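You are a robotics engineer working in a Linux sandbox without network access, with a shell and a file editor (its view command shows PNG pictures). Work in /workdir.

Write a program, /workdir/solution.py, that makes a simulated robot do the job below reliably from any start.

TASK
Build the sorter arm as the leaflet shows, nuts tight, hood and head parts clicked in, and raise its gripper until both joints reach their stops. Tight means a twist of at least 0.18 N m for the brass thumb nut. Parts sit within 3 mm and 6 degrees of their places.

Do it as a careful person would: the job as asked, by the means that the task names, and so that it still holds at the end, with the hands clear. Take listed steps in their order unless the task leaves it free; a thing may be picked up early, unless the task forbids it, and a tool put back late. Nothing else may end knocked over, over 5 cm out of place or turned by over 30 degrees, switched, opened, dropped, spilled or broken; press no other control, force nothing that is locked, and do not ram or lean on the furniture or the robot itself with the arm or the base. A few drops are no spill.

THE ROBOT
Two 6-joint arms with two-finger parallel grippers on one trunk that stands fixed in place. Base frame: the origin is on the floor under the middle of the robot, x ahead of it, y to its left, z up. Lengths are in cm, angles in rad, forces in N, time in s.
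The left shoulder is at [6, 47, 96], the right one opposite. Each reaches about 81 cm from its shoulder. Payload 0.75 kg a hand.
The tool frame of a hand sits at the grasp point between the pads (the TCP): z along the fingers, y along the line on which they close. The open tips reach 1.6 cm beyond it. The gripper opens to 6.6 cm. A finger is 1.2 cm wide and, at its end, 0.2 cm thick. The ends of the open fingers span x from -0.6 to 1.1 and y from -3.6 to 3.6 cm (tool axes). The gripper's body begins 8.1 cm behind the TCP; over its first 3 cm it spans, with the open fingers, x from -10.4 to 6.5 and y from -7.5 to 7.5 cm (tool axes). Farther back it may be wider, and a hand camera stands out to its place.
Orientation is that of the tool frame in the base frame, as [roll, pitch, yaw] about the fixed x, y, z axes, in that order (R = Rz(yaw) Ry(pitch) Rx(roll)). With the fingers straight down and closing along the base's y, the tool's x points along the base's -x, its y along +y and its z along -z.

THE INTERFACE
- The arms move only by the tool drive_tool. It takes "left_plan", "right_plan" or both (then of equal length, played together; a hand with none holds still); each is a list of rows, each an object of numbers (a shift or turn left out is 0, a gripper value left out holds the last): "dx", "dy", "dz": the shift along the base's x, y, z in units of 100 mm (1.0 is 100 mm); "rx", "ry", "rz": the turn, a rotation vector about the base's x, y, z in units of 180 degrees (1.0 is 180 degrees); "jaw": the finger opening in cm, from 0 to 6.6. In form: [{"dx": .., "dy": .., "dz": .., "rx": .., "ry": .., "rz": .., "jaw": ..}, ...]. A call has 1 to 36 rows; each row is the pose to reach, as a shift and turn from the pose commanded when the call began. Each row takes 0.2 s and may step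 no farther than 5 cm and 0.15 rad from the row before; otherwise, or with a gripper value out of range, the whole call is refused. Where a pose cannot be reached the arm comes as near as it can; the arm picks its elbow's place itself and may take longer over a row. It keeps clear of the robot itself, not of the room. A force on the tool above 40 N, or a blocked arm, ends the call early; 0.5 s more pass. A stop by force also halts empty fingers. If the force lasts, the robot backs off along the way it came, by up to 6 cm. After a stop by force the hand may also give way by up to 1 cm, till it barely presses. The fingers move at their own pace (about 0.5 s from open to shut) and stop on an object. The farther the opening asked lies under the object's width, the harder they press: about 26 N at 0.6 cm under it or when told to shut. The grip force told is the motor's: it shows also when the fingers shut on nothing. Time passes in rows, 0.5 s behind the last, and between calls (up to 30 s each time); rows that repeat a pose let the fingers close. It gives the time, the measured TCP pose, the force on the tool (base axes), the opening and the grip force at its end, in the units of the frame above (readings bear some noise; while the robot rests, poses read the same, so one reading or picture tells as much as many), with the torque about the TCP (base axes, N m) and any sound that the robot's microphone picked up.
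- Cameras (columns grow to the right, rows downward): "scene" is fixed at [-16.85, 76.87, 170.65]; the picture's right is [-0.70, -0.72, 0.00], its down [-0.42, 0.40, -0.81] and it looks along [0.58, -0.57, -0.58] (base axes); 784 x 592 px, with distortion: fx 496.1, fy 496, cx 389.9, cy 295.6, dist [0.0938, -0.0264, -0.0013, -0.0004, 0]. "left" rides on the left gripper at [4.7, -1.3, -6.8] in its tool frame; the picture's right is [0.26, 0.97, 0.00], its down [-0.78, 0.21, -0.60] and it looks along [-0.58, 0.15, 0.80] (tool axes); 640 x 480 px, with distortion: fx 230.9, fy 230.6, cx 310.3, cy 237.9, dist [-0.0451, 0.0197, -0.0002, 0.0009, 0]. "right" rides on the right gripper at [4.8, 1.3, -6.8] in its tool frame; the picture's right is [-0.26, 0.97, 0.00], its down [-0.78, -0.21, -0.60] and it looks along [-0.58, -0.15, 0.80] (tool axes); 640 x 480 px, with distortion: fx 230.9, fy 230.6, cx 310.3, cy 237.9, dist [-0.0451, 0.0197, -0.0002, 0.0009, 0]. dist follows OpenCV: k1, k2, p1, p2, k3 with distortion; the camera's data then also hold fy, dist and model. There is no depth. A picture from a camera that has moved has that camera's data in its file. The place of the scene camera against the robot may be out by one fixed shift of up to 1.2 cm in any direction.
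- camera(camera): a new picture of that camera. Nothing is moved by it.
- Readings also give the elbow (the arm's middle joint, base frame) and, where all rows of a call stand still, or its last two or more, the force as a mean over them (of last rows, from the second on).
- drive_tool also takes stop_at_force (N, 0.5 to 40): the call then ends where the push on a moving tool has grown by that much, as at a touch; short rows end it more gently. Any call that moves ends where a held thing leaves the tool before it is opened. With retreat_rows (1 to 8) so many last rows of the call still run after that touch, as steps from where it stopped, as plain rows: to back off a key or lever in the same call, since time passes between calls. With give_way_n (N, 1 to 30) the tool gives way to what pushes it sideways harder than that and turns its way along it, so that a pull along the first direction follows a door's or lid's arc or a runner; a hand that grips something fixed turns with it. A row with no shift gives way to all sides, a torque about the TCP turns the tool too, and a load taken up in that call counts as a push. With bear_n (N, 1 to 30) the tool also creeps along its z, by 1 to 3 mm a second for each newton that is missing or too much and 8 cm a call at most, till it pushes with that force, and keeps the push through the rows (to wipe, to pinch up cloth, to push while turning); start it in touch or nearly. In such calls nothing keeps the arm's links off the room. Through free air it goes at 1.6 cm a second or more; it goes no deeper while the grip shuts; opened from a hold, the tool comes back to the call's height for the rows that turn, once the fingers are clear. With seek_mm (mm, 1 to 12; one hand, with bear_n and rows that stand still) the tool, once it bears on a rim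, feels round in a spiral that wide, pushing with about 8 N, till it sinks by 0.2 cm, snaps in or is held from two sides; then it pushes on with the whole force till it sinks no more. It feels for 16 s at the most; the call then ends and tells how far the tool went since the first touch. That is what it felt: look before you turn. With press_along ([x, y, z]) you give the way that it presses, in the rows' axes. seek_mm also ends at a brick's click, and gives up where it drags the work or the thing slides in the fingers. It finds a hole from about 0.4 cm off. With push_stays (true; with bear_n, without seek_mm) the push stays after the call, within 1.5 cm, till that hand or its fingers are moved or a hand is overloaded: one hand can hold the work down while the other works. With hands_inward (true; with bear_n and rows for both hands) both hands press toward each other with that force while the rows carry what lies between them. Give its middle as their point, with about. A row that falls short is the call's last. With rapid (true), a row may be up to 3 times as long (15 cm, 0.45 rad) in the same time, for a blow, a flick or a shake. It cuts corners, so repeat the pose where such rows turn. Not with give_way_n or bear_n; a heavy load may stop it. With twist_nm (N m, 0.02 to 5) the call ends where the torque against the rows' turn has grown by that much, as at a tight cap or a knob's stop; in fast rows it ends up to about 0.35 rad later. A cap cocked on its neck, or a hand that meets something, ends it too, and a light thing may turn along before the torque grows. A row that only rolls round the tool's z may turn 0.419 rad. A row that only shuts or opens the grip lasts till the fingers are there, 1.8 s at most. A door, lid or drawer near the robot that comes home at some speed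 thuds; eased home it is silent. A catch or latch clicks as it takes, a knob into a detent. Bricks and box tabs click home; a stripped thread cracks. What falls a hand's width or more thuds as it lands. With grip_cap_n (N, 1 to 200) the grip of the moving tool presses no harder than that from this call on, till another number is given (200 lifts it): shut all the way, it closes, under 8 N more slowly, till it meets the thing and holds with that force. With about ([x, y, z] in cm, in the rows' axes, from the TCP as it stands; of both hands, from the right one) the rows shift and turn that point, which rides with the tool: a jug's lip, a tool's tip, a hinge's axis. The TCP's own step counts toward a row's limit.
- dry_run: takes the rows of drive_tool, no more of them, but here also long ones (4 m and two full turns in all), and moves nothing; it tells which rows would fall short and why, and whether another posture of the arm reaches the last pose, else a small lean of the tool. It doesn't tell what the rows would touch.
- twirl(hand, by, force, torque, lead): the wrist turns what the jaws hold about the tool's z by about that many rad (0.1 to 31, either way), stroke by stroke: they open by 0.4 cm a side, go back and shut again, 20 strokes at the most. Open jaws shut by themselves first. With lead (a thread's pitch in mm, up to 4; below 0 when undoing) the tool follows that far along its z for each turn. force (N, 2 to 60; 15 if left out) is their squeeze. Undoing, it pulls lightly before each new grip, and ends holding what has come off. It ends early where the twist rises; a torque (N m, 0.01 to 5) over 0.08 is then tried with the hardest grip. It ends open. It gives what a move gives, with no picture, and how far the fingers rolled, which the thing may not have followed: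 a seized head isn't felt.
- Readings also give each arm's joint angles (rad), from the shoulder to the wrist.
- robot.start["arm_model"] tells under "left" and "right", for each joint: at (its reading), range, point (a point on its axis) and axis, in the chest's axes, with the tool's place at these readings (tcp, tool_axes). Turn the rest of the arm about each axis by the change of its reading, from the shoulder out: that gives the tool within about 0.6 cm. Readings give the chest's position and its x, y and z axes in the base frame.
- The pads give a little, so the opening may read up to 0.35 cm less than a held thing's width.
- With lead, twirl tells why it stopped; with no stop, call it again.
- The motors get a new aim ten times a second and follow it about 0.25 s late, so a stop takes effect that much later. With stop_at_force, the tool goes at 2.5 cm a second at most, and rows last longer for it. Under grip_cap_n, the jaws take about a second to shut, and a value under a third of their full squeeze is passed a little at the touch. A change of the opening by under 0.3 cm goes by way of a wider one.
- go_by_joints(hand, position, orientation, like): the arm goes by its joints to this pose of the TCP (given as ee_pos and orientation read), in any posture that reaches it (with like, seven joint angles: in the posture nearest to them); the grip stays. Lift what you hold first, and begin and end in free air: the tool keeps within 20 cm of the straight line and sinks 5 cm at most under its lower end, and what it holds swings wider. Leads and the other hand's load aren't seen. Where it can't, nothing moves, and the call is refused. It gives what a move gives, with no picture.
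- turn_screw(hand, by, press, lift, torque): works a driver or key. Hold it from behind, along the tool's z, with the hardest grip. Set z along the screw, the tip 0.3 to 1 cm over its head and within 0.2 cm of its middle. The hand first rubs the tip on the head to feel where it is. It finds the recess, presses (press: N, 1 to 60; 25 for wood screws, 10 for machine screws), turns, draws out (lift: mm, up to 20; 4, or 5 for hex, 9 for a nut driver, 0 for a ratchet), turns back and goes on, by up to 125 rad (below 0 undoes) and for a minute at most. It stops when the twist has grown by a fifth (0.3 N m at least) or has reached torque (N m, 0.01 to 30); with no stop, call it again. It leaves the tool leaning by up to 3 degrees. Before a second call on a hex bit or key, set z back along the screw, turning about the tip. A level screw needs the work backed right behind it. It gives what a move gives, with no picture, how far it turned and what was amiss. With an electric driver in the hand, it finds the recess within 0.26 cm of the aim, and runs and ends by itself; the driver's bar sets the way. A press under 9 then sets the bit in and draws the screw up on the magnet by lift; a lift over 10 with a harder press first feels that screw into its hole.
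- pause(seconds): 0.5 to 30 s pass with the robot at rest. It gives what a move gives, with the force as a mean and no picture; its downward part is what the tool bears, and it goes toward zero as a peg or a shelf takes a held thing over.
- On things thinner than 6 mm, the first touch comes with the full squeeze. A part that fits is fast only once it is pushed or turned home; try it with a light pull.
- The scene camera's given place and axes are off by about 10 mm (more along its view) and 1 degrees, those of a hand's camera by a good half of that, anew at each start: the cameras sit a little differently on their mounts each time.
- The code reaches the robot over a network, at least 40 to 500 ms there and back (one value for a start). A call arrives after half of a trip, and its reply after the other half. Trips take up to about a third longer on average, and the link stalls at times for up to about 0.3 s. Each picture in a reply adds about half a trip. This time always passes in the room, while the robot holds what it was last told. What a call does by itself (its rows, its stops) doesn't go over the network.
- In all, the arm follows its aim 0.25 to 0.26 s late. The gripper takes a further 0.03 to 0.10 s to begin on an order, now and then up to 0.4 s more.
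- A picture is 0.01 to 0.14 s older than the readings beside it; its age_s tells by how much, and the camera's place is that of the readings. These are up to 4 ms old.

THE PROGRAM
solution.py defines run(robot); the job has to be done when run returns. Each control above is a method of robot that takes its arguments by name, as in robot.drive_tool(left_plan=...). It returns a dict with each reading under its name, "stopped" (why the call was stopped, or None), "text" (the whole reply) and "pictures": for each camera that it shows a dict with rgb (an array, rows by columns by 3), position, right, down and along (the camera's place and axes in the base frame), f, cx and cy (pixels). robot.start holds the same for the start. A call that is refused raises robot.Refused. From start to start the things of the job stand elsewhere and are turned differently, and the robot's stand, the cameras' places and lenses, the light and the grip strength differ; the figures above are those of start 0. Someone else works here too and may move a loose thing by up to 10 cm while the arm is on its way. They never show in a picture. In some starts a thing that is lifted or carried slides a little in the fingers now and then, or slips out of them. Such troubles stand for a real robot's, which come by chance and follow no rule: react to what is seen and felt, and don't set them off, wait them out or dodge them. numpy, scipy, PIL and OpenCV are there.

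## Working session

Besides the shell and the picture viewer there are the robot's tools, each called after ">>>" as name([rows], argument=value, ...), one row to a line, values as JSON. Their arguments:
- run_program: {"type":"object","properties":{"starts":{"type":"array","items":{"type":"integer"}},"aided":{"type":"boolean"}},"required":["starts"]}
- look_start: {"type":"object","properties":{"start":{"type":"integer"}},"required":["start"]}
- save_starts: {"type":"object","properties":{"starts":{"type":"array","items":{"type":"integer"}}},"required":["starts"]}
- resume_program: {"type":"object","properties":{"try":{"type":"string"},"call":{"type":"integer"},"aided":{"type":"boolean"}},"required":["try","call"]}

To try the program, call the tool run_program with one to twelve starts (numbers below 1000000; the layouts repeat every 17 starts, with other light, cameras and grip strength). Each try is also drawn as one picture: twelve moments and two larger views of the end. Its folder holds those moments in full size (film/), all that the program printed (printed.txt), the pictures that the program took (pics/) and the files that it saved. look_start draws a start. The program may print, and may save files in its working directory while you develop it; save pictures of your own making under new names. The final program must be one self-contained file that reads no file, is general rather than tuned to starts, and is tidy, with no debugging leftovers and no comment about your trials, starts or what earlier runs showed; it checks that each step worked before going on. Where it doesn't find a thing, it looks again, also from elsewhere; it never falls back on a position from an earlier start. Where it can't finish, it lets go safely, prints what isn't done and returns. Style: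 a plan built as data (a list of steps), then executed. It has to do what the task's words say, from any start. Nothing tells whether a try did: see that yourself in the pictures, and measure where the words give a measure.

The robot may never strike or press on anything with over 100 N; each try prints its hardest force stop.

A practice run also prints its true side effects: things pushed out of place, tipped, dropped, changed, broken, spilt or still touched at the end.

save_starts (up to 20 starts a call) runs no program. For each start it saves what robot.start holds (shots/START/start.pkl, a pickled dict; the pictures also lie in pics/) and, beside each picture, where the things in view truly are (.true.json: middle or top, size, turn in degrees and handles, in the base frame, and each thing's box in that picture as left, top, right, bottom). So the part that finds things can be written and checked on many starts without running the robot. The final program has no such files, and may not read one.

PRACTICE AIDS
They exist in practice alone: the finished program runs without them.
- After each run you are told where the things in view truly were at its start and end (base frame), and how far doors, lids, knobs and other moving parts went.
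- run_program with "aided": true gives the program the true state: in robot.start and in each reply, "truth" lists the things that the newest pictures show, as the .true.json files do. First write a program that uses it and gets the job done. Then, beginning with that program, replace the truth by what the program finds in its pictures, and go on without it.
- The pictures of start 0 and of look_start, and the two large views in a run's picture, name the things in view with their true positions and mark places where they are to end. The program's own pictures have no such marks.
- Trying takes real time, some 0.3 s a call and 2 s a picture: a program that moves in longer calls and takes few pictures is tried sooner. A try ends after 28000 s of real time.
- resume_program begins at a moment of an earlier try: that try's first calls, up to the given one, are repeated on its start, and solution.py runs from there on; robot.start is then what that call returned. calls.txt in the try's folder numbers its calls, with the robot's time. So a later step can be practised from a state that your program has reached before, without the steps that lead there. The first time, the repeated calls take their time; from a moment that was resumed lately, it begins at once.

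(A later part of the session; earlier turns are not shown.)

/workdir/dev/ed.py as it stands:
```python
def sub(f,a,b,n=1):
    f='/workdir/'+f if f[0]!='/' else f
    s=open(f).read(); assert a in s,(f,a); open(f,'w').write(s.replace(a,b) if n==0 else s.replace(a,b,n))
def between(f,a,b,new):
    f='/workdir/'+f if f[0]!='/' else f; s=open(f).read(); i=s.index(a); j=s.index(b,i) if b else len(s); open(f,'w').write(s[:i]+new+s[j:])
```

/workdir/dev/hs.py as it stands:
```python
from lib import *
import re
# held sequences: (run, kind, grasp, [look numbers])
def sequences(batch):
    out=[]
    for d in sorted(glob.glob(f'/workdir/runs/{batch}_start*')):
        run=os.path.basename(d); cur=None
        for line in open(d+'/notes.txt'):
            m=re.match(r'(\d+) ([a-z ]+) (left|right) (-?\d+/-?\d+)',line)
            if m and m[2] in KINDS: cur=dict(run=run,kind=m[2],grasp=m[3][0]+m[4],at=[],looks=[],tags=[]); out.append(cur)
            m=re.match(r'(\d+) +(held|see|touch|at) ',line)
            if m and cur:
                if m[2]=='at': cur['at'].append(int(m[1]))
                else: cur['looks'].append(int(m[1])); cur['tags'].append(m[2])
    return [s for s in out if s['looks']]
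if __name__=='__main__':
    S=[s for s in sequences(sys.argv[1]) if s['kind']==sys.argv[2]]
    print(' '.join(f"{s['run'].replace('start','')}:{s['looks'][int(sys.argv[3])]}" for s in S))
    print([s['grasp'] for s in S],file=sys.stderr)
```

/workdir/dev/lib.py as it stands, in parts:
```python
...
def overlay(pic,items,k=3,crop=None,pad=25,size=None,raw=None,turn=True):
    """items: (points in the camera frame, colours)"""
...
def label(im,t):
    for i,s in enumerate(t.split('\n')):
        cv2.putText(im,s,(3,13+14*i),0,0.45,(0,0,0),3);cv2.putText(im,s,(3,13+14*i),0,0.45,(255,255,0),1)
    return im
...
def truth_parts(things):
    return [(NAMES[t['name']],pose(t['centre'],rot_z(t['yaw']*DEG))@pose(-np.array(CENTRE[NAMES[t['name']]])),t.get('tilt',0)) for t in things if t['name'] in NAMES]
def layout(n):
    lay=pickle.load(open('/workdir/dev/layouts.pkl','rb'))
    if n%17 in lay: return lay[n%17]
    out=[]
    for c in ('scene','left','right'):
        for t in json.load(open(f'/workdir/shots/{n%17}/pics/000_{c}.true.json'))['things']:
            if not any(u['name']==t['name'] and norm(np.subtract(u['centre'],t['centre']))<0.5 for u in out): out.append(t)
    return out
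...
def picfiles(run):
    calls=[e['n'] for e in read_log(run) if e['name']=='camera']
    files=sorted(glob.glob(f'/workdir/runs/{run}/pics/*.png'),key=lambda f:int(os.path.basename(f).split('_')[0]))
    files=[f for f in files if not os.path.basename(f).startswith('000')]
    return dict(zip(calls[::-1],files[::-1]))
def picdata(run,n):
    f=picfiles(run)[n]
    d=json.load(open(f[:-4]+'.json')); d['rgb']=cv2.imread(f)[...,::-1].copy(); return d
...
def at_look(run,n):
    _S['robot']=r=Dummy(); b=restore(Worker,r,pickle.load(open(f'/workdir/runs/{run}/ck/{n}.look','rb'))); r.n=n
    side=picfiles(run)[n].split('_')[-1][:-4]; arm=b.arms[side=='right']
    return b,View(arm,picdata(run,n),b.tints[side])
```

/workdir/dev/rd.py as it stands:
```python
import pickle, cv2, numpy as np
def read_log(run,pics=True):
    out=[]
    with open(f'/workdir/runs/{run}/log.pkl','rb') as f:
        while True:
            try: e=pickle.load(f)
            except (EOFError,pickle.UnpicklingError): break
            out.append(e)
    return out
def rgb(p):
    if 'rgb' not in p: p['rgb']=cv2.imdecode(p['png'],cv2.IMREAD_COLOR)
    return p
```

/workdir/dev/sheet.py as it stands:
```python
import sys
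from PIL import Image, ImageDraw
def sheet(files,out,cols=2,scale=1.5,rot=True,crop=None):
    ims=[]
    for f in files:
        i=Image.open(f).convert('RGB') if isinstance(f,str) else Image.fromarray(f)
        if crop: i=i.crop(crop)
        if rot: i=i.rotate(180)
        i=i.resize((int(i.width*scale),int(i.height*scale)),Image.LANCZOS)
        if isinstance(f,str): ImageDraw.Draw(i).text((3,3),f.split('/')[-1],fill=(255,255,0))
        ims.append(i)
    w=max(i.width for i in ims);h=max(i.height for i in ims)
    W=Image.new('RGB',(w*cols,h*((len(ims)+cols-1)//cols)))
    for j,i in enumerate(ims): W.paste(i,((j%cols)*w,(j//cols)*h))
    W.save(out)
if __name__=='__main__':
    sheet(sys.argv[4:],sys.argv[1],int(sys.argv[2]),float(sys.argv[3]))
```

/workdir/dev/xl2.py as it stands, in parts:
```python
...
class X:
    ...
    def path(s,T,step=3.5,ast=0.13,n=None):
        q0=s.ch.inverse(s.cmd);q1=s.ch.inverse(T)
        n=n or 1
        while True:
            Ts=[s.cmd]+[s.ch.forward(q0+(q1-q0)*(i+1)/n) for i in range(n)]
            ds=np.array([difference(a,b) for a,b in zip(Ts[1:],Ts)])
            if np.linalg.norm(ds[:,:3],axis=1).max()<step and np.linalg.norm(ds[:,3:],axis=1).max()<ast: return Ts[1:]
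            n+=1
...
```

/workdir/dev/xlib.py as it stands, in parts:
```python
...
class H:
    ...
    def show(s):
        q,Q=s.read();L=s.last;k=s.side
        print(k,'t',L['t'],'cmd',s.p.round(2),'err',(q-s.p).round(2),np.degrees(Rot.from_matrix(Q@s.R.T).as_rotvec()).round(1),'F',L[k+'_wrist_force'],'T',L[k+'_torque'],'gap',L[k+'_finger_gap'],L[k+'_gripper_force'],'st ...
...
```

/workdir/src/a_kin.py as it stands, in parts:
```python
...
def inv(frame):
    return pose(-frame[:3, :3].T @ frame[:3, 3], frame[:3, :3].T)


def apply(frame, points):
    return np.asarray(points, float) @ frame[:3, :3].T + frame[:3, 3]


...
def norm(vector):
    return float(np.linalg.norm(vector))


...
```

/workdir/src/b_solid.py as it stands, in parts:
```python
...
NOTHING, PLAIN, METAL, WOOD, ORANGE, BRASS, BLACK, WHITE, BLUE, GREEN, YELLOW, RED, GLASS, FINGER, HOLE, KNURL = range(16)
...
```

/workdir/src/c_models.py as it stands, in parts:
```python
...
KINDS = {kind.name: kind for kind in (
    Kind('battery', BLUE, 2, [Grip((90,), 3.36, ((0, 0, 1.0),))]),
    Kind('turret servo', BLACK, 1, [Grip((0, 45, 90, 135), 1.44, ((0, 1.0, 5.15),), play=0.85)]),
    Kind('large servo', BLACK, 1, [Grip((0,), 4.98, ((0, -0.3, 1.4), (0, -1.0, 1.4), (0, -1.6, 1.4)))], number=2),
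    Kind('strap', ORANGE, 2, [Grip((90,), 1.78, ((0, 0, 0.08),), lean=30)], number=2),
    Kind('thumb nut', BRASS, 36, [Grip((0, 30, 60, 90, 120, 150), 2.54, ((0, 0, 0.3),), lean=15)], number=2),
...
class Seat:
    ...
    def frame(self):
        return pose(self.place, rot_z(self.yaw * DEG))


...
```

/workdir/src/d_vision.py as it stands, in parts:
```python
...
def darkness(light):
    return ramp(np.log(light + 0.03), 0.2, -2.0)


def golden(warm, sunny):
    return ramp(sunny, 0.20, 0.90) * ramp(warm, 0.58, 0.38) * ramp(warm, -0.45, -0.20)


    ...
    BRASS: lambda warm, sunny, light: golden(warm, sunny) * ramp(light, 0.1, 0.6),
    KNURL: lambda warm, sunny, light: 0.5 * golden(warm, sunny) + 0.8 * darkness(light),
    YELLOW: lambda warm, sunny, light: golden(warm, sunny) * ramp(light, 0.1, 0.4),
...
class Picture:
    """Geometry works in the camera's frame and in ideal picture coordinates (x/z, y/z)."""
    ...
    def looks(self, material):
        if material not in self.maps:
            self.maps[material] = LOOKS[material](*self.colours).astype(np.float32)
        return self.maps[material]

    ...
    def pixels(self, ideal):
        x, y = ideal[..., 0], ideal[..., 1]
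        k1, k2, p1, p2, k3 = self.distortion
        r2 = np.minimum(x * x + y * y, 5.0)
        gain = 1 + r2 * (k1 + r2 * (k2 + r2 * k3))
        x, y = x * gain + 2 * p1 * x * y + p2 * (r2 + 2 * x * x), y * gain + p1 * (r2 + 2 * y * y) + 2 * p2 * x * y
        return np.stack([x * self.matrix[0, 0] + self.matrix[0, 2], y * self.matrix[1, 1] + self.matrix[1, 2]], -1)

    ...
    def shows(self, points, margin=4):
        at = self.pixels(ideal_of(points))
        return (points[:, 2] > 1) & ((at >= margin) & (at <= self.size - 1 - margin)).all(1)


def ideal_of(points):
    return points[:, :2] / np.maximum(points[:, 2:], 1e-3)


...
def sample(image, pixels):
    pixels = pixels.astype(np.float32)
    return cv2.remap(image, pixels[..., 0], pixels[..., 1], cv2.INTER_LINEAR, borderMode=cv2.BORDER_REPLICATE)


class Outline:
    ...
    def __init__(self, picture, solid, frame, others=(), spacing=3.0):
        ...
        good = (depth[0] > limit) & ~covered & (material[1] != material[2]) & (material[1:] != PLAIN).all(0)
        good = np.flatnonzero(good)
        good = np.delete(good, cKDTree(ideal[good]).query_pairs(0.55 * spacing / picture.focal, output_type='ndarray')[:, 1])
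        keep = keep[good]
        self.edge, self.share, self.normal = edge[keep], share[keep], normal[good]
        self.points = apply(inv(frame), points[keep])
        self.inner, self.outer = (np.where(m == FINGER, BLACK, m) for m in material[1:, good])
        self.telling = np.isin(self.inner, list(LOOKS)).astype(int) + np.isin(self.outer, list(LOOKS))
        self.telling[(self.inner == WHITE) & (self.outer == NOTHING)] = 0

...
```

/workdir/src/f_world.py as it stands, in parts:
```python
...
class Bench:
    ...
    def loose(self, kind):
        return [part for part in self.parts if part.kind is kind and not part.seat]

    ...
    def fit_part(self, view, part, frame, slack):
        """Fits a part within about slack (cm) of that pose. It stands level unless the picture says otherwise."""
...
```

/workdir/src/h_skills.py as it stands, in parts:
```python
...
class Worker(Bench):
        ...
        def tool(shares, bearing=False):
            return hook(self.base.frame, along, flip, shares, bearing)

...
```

View /workdir/v/a.png

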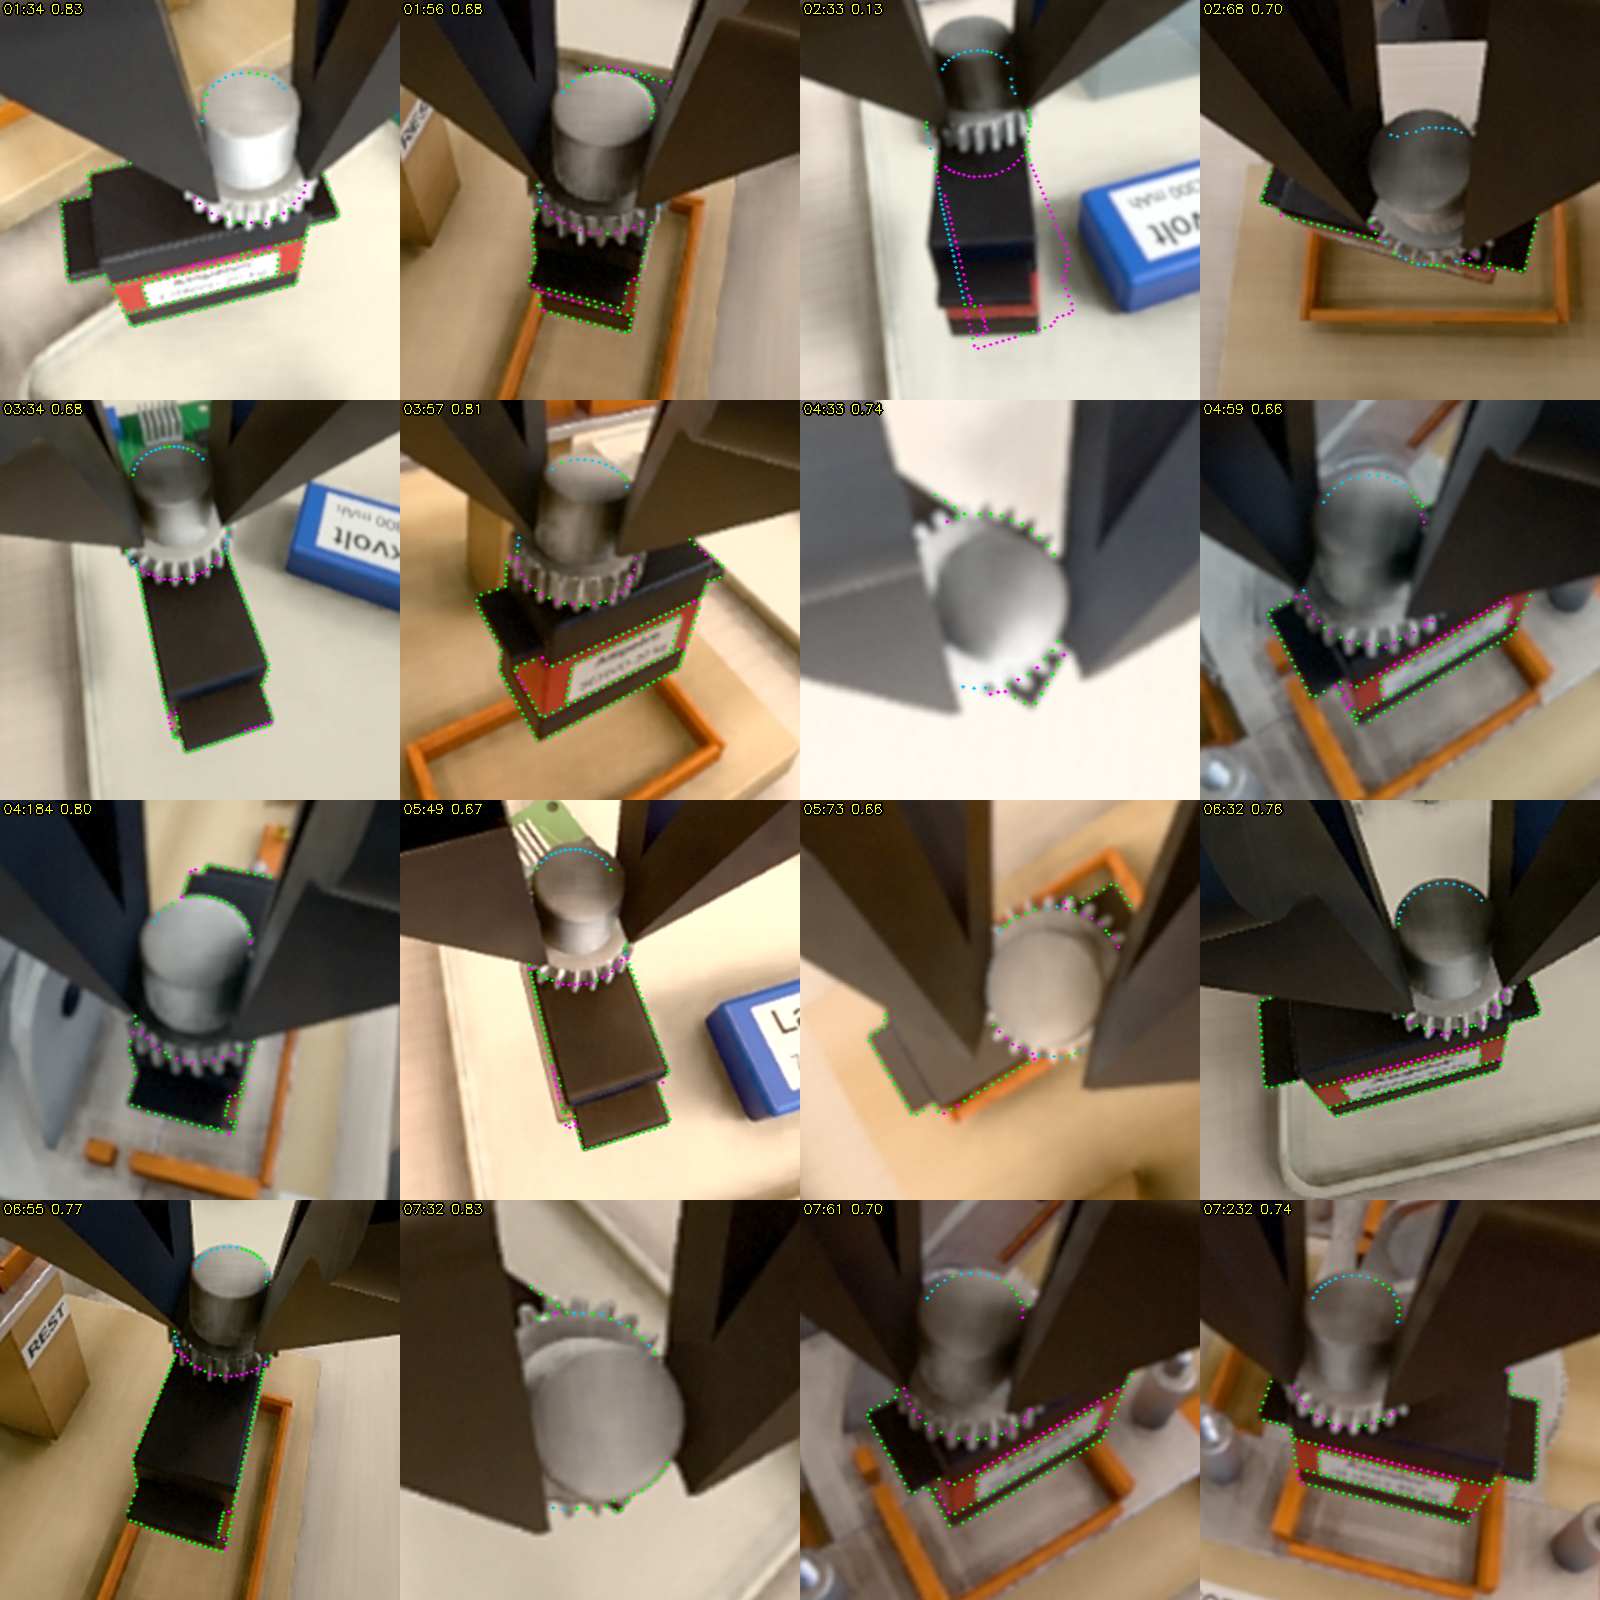

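```bash
cd /workdir/dev; python show.py 520 022_100:27:w 31:w 34:full 022_102:30:w 33:w 022_101:31:w; head -12 ../runs/022_start100/notes.txt; grep -h "" ../runs/022_start100/calls.txt | sed -n 28,36p
```

```text
6 MARK 1 step
22 stock 13
22 MARK 2 step
22 turret servo right -0/0 0.08 
27  turn 0.70 0.61 59.44 42.75
31  at 0.73 [-0.1 -0.3 0.3|-0.4 0.2 -0.0]
31  turn 0.73 0.65 69.04 53.51
33 TROUBLE turret servo in its pocket the turret servo slipped out of the fingers
33 MARK 2 trouble
42 stock 12
51 stock 12
60 stock 12
28 66.5 s drive_tool
29 68.1 s drive_tool
30 69.4 s drive_tool
31 69.5 s camera
32 71.6 s drive_tool
33 73.4 s drive_tool
34 73.5 s camera
35 76.5 s drive_tool
36 76.6 s camera
```

View /workdir/v/a.png

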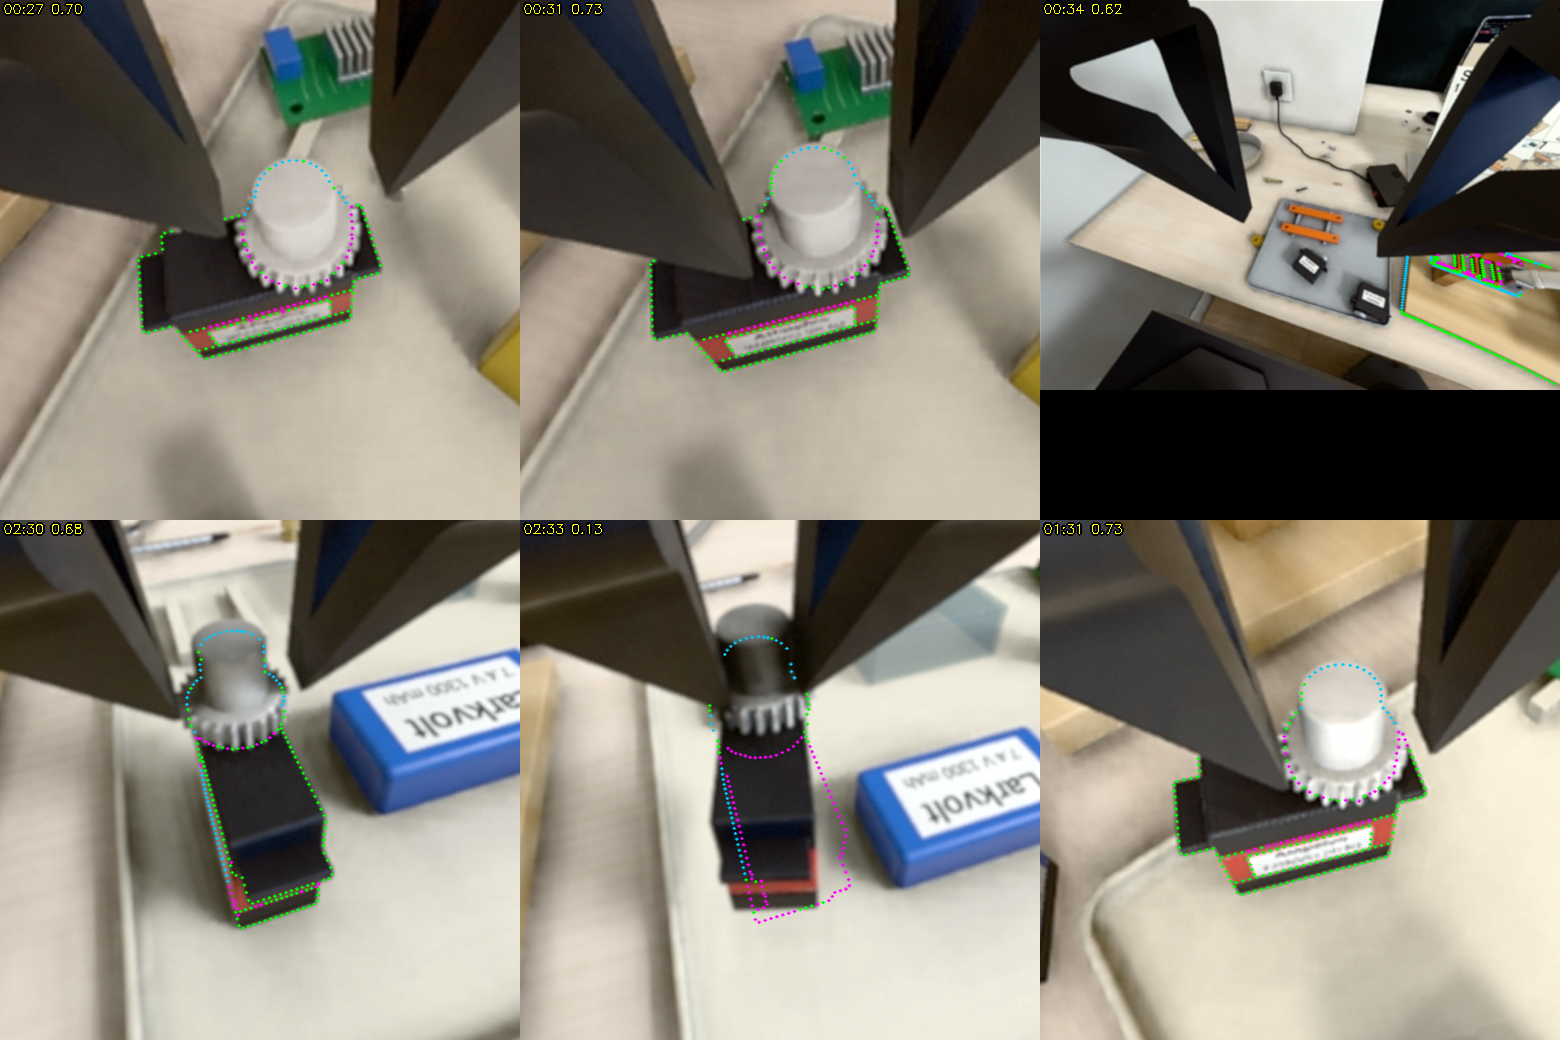

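```bash
cd /workdir/dev; awk '$1>=228 && $1<=260 || $1>=420 && $1<=446' ../runs/022_start103/notes.txt | cut -c1-150; python - <<'E'
from lib import *
for n in (237,243,427,433,439,445):
    b,v=at_look('022_start103',n); 
    nuts=b.loose(KINDS['thumb nut']); p=min(nuts,key=lambda p:norm(p.frame[:3,3]-v.arm.tool[:3,3]))
    f,fr=b.fit_part(v,p,p.frame,1.2)
    print(n,'before',p.frame[:3,3],p.frame[:3,2],'after',fr[:3,3],fr[:3,2],round(f.merit,2),round(f.evidence,1))
print([t for t in layout(1) if 'nut' in t['name']]); print([t for t in layout(1) if 'batt' in t['name']])
E
python show.py 400 022_103:237:w 243:w 427:w 433:w 439:w 445:w 427:rw 433:rw
```

```text
231   touch 0.65 0.81 [1.2 -0.4 1.1|-0.1 0.9 0.2] T[0.5 0.2 0.5|t1 0.0] F5
235  done 0.84 [0.9 -1.0 0.8|0.1 -0.0 0.1] T[0.5 -0.8 -0.5|t0 0.0]
235 MARK 8 step
235 thumb nut left -120/-6 1.67 
237 TROUBLE thumb nut 1 on its stud the thumb nut lies tilted
237 MARK 8 trouble
241 thumb nut left 30/6 1.71 
243 TROUBLE thumb nut 1 on its stud the thumb nut lies tilted
243 MARK 8 trouble
247 thumb nut left -120/-6 1.75 
254  at 0.60 [-1.2 -0.4 0.7|0.0 -0.0 0.1]
257  held 0.75 [-0.9 0.3 1.2|-0.4 -1.5 0.1] -0.05
257 MARK 8 held
259   see 0.56 0.76 [3.8 1.6 21.2|0.9 -0.3 -0.3] T[3.0 -0.2 22.0|t1 -5.0] F1
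421   tight 2.197 lag 0.026 tw 0.227 2.49 [-0.20 -0.50 -0.40]
422   tight 2.182 lag 0.041 tw 0.323 2.49 [3.00 -1.10 0.90]
425 MARK 10 step
425 thumb nut left -0/0 0.29 
427 TROUBLE thumb nut 2 on its stud the thumb nut lies tilted
427 MARK 10 trouble
431 thumb nut left -0/0 0.01 
433 TROUBLE thumb nut 2 on its stud the thumb nut lies tilted
433 MARK 10 trouble
437 thumb nut left -0/0 0.35 
439 TROUBLE thumb nut 2 on its stud the thumb nut lies tilted
439 MARK 10 trouble
443 thumb nut left -0/0 0.01 
445 TROUBLE thumb nut 2 on its stud the thumb nut lies tilted
445 MARK 10 trouble
237 before [54.99 54.78 75.31] [-0.01  0.01  1.  ] after [55.18 54.88 75.46] [-0.33 -0.16  0.93] 0.72 20.3
243 before [55.18 54.88 75.46] [-0.33 -0.16  0.93] after [55.1  54.56 75.18] [-0.01  0.35  0.94] 0.6 16.7
427 before [55.1  54.56 75.18] [-0.01  0.35  0.94] after [55.07 54.58 75.68] [ 0. -0.  1.] 0.8 23.1
433 before [55.07 54.58 75.68] [ 0. -0.  1.] after [54.91 54.4  75.36] [0.02 0.35 0.94] 0.7 23.4
439 before [54.91 54.4  75.36] [0.02 0.35 0.94] after [55.09 54.59 75.67] [ 0. -0.  1.] 0.77 21.9
445 before [55.09 54.59 75.67] [ 0. -0.  1.] after [54.94 54.39 75.37] [0.01 0.35 0.94] 0.68 22.5
[{'name': 'brass thumb nut', 'centre': [58.3, 34.2, 76.1], 'size': [2.6, 2.6, 1.4], 'yaw': 162.0, 'tilt': 0, 'foot_top_z': [75.4, 76.8]}, {'name': 'brass thumb nut', 'centre': [54.4, 54.6, 75.9], 'size': [2.6, 2.6, 1.4], 'yaw': 22.0, 'tilt': 22, 'foot_top_z': [74.6, 77.2]}]
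[{'name': 'battery pack', 'centre': [48.4, -28.1, 76.4], 'size': [7.0, 3.4, 2.0], 'yaw': 53.0, 'tilt': 0, 'foot_top_z': [75.4, 77.4]}]
```

View /workdir/v/a.png

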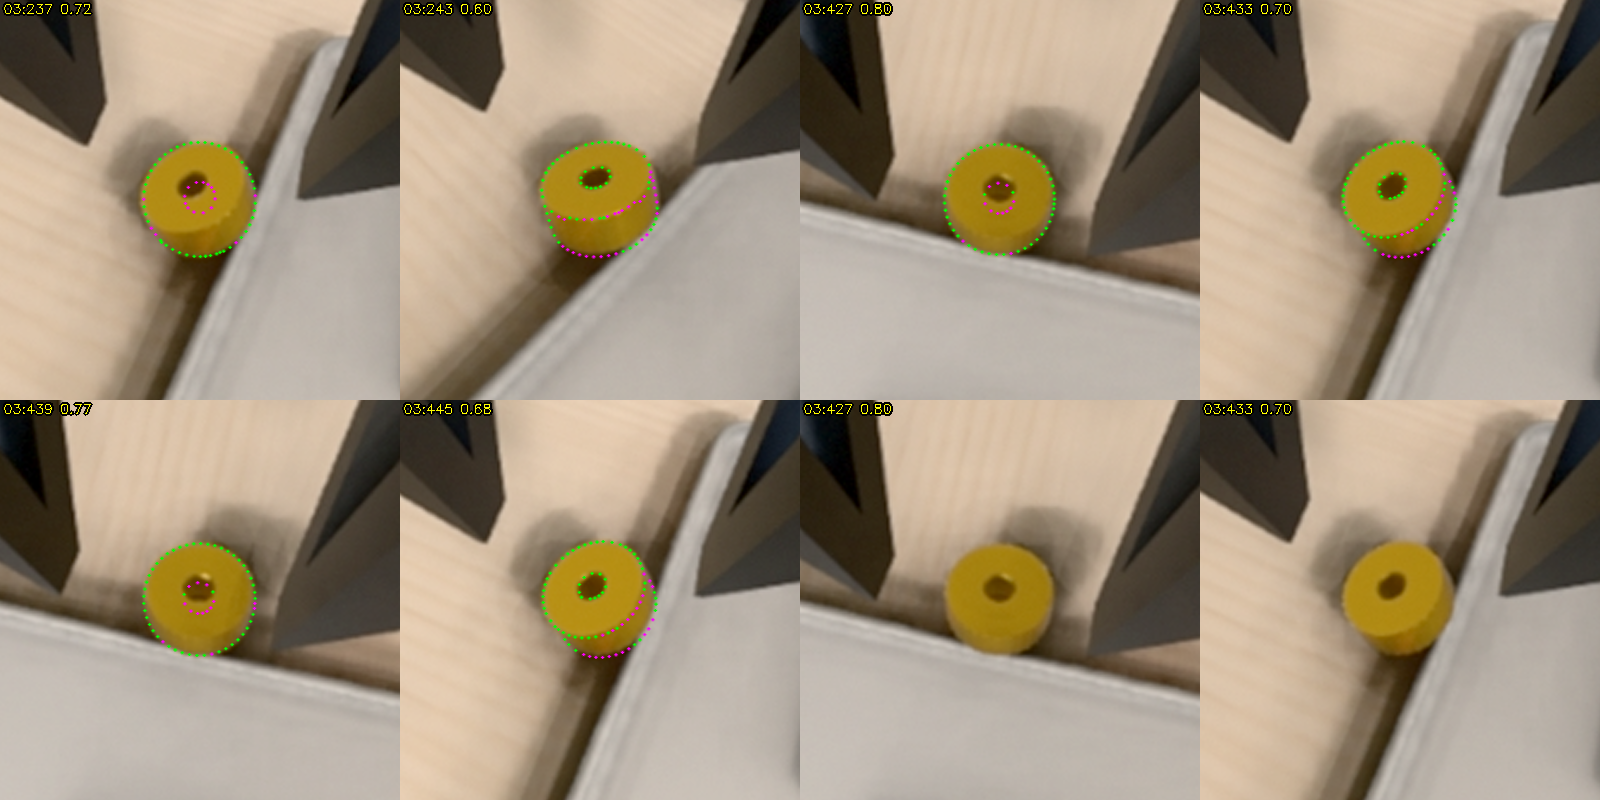

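```bash
cd /workdir/dev; python - <<'E'
from hs import *
S=[s for s in sequences('022') if s['kind']=='thumb nut']
a=[]
for s in S[::2]: a+= [f"{s['run'].replace('start','')}:{s['looks'][1]}"]
b=[x+':r' for x in a]
os.system('python show.py 266 '+' '.join(a[:6]+b[:6]+[x.split(':')[0]+':'+str(s['at'][-1]) for x,s in zip(a,S[::2])][:6]))
print(a)
E
```

```text
['022_101:219', '022_102:270', '022_103:259', '022_104:453', '022_105:408', '022_106:581', '022_107:1137']
```

View /workdir/v/a.png

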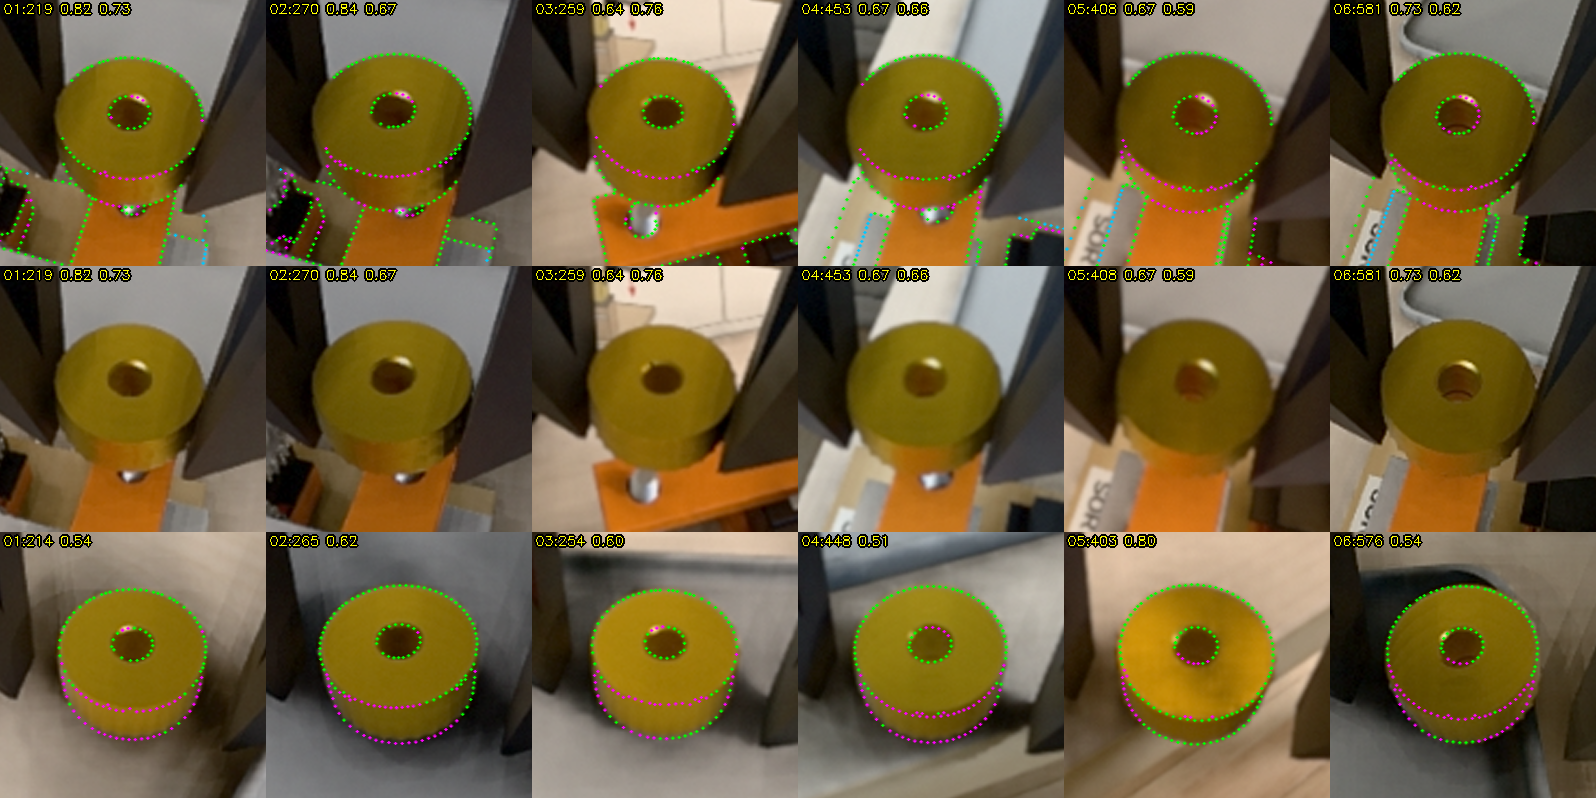

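```bash
cd /workdir/dev; python - <<'E'
from ed import *
sub('src/d_vision.py',"KNURL: lambda warm, sunny, light: 0.5 * golden(warm, sunny) + 0.8 * darkness(light),","KNURL: lambda warm, sunny, light: golden(warm, sunny),")
sub('src/d_vision.py',"self.telling[(self.inner == WHITE) & (self.outer == NOTHING)] = 0","self.telling[(self.inner == WHITE) & (self.outer == NOTHING) | (self.inner + self.outer == BRASS + KNURL) & np.isin(self.inner, (BRASS, KNURL))] = 0")
E
python - <<'E'
from lib import *
for n in (237,243,427,433,439,445):
    b,v=at_look('022_start103',n); 
    nuts=b.loose(KINDS['thumb nut']); p=min(nuts,key=lambda p:norm(p.frame[:3,3]-v.arm.tool[:3,3]))
    f,fr=b.fit_part(v,p,p.frame,1.2)
    print(n,'before',p.frame[:3,3],p.frame[:3,2],'after',fr[:3,3],fr[:3,2],round(f.merit,2),round(f.evidence,1))
E
python he.py 022 "thumb nut" | grep nut; grep -n "stock" ../runs/022_start105/notes.txt | head; python - <<'E'
from lib import *
ns=[n for n in picfiles('022_start105') if n<40]; print(sorted(ns))
ims=[]
for n in sorted(ns):
    b,v=at_look('022_start105',n)
    if v.arm.side!='right' : continue
    h=[f for k,f,t in truth_parts(layout(3)) if k=='hood'][0]
    P=apply(inv(v.eye)@h,KINDS['hood'].solid.corners)
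    if not v.picture.shows(P).any(): continue
    d=picdata('022_start105',n)
    ims.append(label(overlay(v.picture,[(P,(255,0,0))],crop='auto',size=260,pad=30,raw=d['rgb']),str(n)))
    ims.append(overlay(v.picture,[(P,(255,0,0))],crop='auto',size=260,pad=30,raw=np.repeat(v.picture.looks(GLASS)[...,None],3,2)*255))
sheet(ims[:18],'/workdir/v/a.png',6,1,False)
E
```

```text
237 before [54.99 54.78 75.31] [-0.01  0.01  1.  ] after [55.08 54.51 75.19] [0.   0.37 0.93] 0.89 35.0
243 before [55.18 54.88 75.46] [-0.33 -0.16  0.93] after [55.16 54.6  75.09] [-0.02  0.35  0.94] 0.82 30.7
427 before [55.1  54.56 75.18] [-0.01  0.35  0.94] after [55.   54.39 75.24] [-0.01  0.34  0.94] 0.87 31.5
433 before [55.07 54.58 75.68] [ 0. -0.  1.] after [55.   54.45 75.16] [0.01 0.35 0.94] 0.91 36.8
439 before [54.91 54.4  75.36] [0.02 0.35 0.94] after [55.01 54.4  75.21] [0.01 0.34 0.94] 0.84 29.7
445 before [55.09 54.59 75.67] [ 0. -0.  1.] after [54.97 54.41 75.29] [0.02 0.36 0.93] 0.92 37.2
101 217 thumb nut l-0/0 h0.91:0/1 s0.91:1/1 s0.87:1/0 t0.87:0/0 t0.90:1/0 t0.89:0/0
101 349 thumb nut l-0/6 h0.89:0/0 s0.79:1/1 s0.72:1/1 t0.73:1/0 t0.81*:5/0 t0.80:4/0
102 268 thumb nut l-0/0 h0.83:0/0 s0.76:1/1 s0.74:2/1 t0.71:2/0 t0.58:2/0 t0.57:1/0
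102 378 thumb nut l-0/0 h0.88:1/1 s0.76:1/1 s0.80:1/1 t0.77:1/0 t0.57:2/0 t0.72*:2/0
103 257 thumb nut l-120/-6 h0.80:0/0 s0.80:1/1 s0.77:3/3 t0.77:2/2 s0.82:3/3 t0.78:2/0 t0.89*:4/0 t0.89:4/0
104 335 thumb nut l-0/0 h0.87:0/1 s0.69:2/2 s0.81*:1/2 s0.82:1/3 t0.73:2/0 t0.81:2/0 t0.85:2/0
104 451 thumb nut l-0/0 h0.93:0/2 s0.74:2/3 s0.69:1/2 t0.61:2/0 t0.82:2/0 t0.82:2/0
105 252 thumb nut l-0/0 h0.81:0/0 s0.73:1/1 s0.73:2/2 s0.72:1/1 t0.76:2/0 t0.88:2/0 t0.87:1/0
105 406 thumb nut l-0/0 h0.82:0/2 s0.71:2/2 s0.70:2/1 t0.67:2/0 t0.76:2/0 t0.77:2/0
106 288 thumb nut l-0/0 h0.89:0/0 s0.70:1/1 s0.73:2/2 t0.73:2/0 t0.81:2/0 t0.83:2/0
106 579 thumb nut l-0/0 h0.76:1/1 s0.75:1/1 s0.72:2/1 s0.68:1/1 t0.70:1/0 t0.75:1/0 t0.83:1/0
107 455 thumb nut l30/10 h0.82:0/2 s0.58:1/3 s0.59:2/1 s0.58:3/2 t0.51:4/0 t0.43*:16/0 t0.44:15/0
107 1135 thumb nut l-0/0 h0.92:0/0 s0.81:2/2 s0.72:1/1 t0.69:0/0 t0.88:1/0 t0.92:0/0
2:22 stock 11
3:38 stock 12
293:595 stock 12
294:604 stock 12
295:613 stock 12
296:622 stock 12
297:631 stock 12
298:640 stock 12
301:653 stock 12
302:662 stock 12
[5, 6, 8, 10, 12, 14, 16, 18, 20, 22, 24, 26, 28, 30, 32, 34, 36, 38]
```

View /workdir/v/a.png

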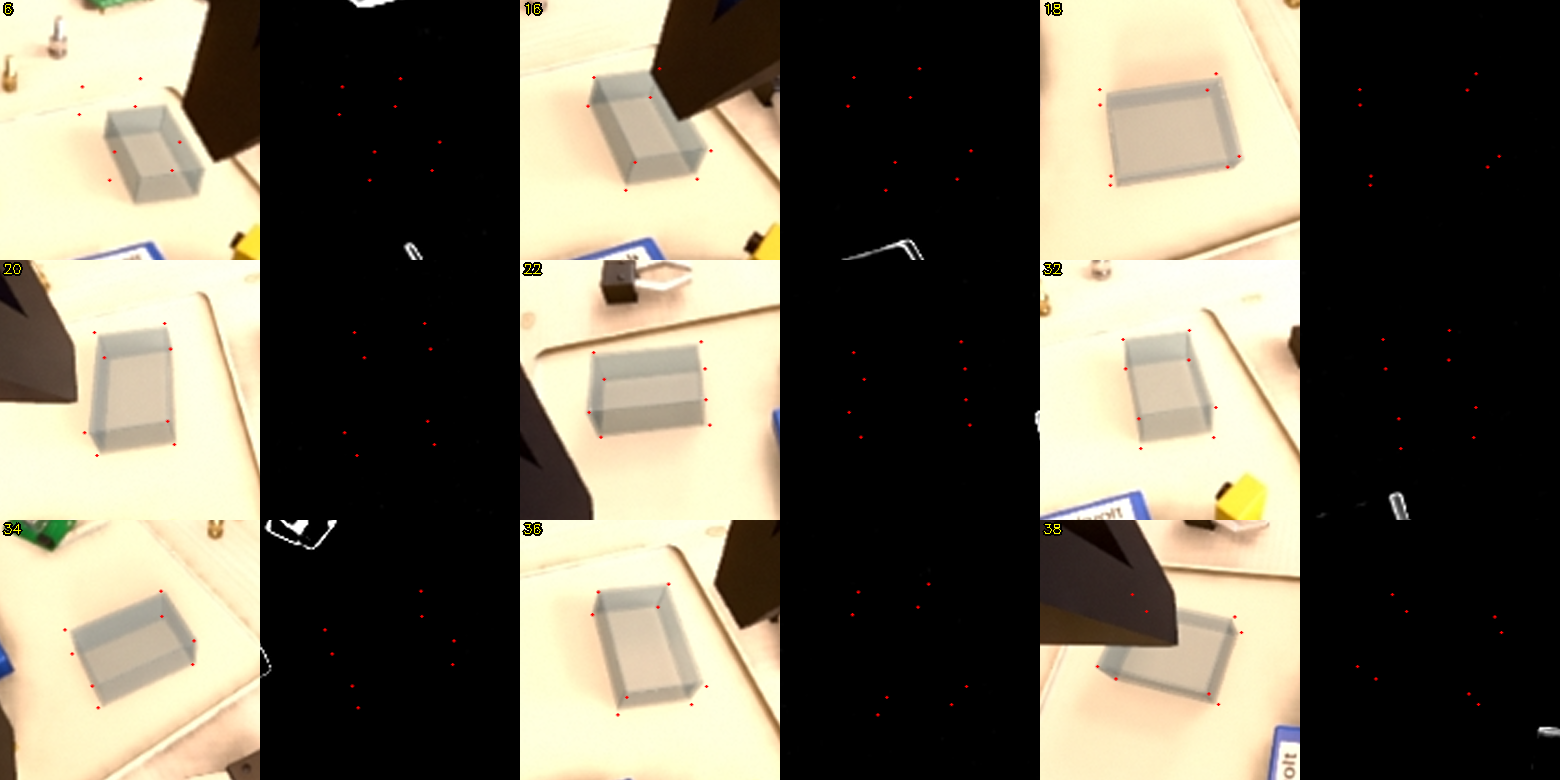

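```bash
cd /workdir/dev; cat > tint1.py <<'E'
from lib import *
def tint2(rgb,lo=0.6):
    rgb=cv2.GaussianBlur(rgb.astype('f4'),(0,0),0.6)
    r,g,b=np.moveaxis(np.log(rgb+8),2,0); bright=rgb.max(2); light=bright/np.percentile(bright[::4,::4],85)
    warm,sunny=r-g,g-b
    desk=(light>lo)&(bright<245)&(np.hypot(warm,sunny)<0.55)
    return np.median(warm[desk]),np.median(sunny[desk])
for d in sorted(glob.glob('/workdir/runs/0[12]*')):
    run=os.path.basename(d)
    if not os.path.exists(d+'/ck/16.look') : continue
    n0=int(run.split('start')[1]); h=[f for k,f,t in truth_parts(layout(n0)) if k=='hood'][0]
    out=[]
    for n in (16,18,20,22):
        try: b,v=at_look(run,n)
        except Exception as e: continue
        if v.arm.side!='right': continue
        rgb=picdata(run,n)['rgb']; P=apply(inv(v.eye)@h,np.array([(x,y,2.9) for x in (-2,0,2) for y in (-1,0,1)]))
        ring=apply(inv(v.eye)@h,np.array([(x,y,0) for x in (-6,0,6) for y in (-5,5)]))
        if not v.picture.shows(P).all(): continue
        pic=Picture(picdata(run,n),(0,0))
        c=[np.median(sample(m,pic.pixels(ideal_of(P))[None])) for m in pic.colours]
        t=[np.median(sample(m,pic.pixels(ideal_of(ring))[None])) for m in pic.colours]
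        out.append((*c,*t,*tint2(rgb),np.percentile(rgb.max(2),85)))
    if out: print(run,'old',np.array(b.tints['right']),'new',np.array(tint2(picdata(run,6)['rgb'])),'| hood,tray,tint,level',np.median(out,0))
E
python tint1.py
```

```text
010_start16 old [0.08 0.14] new [0.09 0.15] | hood,tray,tint,level [ -0.01   0.07   0.64   0.08   0.15   1.     0.1    0.14 232.  ]
010_start20 old [0.12 0.15] new [0.12 0.17] | hood,tray,tint,level [  0.02   0.11   0.63   0.12   0.18   0.96   0.13   0.16 223.  ]
010_start21 old [0.07 0.08] new [0.06 0.07] | hood,tray,tint,level [ -0.07   0.     0.69   0.04   0.08   1.     0.08   0.09 253.  ]
011_start16 old [0.08 0.14] new [0.09 0.15] | hood,tray,tint,level [ -0.02   0.08   0.63   0.08   0.15   0.99   0.1    0.14 232.  ]
011_start21 old [0.07 0.08] new [0.06 0.07] | hood,tray,tint,level [ -0.06   0.     0.68   0.04   0.08   0.94   0.08   0.09 245.  ]
011_start24 old [0.11 0.1 ] new [0.02 0.03] | hood,tray,tint,level [  0.03   0.06   0.58   0.11   0.13   0.99   0.12   0.12 247.  ]
012_start16 old [0.08 0.14] new [0.09 0.15] | hood,tray,tint,level [ -0.01   0.08   0.63   0.08   0.15   0.99   0.1    0.14 232.  ]
012_start21 old [0.07 0.08] new [0.06 0.07] | hood,tray,tint,level [ -0.06   0.     0.68   0.04   0.08   0.94   0.08   0.09 253.  ]
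012_start24 old [0.11 0.1 ] new [0.02 0.03] | hood,tray,tint,level [  0.03   0.04   0.57   0.11   0.12   0.99   0.12   0.12 247.  ]
013_start16 old [0.08 0.14] new [0.09 0.15] | hood,tray,tint,level [ -0.01   0.08   0.63   0.08   0.15   0.99   0.1    0.14 232.  ]
013_start21 old [0.07 0.08] new [0.06 0.07] | hood,tray,tint,level [ -0.06   0.     0.68   0.04   0.08   0.94   0.08   0.09 245.  ]
013_start24 old [0.11 0.1 ] new [0.02 0.03] | hood,tray,tint,level [  0.03   0.05   0.55   0.11   0.12   0.98   0.14   0.11 235.  ]
017_start1 old [0.09 0.1 ] new [0.09 0.11] | hood,tray,tint,level [ -0.04   0.05   0.61   0.05   0.11   0.68   0.09   0.11 191.5 ]
017_start11 old [0.08 0.04] new [0.09 0.05] | hood,tray,tint,level [ -0.05  -0.04   0.63   0.09   0.05   1.02   0.09   0.05 209.  ]
017_start16 old [0.09 0.14] new [0.09 0.14] | hood,tray,tint,level [ -0.01   0.09   0.65   0.07   0.15   1.     0.1    0.14 223.5 ]
019_start1 old [0.09 0.1 ] new [0.09 0.11] | hood,tray,tint,level [ -0.04   0.05   0.6    0.05   0.11   0.69   0.09   0.11 195.  ]
019_start11 old [0.08 0.04] new [0.09 0.05] | hood,tray,tint,level [ -0.03  -0.03   0.63   0.09   0.05   1.02   0.09   0.05 211.  ]
019_start15 old [0.05 0.08] new [0.08 0.1 ] | hood,tray,tint,level [ -0.07   0.01   0.65   0.04   0.1    0.97   0.08   0.11 254.5 ]
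019_start16 old [0.09 0.14] new [0.09 0.14] | hood,tray,tint,level [ -0.01   0.09   0.65   0.07   0.15   1.     0.1    0.14 223.5 ]
022_start100 old [0.08 0.1 ] new [0.08 0.1 ] | hood,tray,tint,level [ -0.05   0.02   0.56   0.08   0.12   0.85   0.09   0.11 200.5 ]
022_start101 old [0.07 0.11] new [0.07 0.11] | hood,tray,tint,level [ -0.04   0.06   0.68   0.05   0.13   0.99   0.08   0.12 241.  ]
022_start102 old [0.04 0.07] new [0.04 0.07] | hood,tray,tint,level [ -0.04   0.01   0.41   0.01   0.09   0.89   0.05   0.08 232.  ]
022_start103 old [0.05 0.1 ] new [0.06 0.11] | hood,tray,tint,level [ -0.05   0.07   0.68   0.03   0.12   0.81   0.07   0.12 218.  ]
022_start104 old [0.05 0.06] new [0.07 0.09] | hood,tray,tint,level [ -0.06  -0.     0.49   0.01   0.07   0.76   0.07   0.09 254.  ]
022_start105 old [0.03 0.13] new [0.21 0.22] | hood,tray,tint,level [  0.06   0.11   0.79   0.03   0.19   1.     0.16   0.16 255.  ]
022_start106 old [0.08 0.13] new [0.09 0.13] | hood,tray,tint,level [ -0.03   0.07   0.65   0.09   0.13   1.     0.09   0.14 186.  ]
022_start107 old [0.09 0.11] new [0.11 0.12] | hood,tray,tint,level [ -0.01   0.07   0.56   0.09   0.15   0.68   0.12   0.14 219.  ]
```

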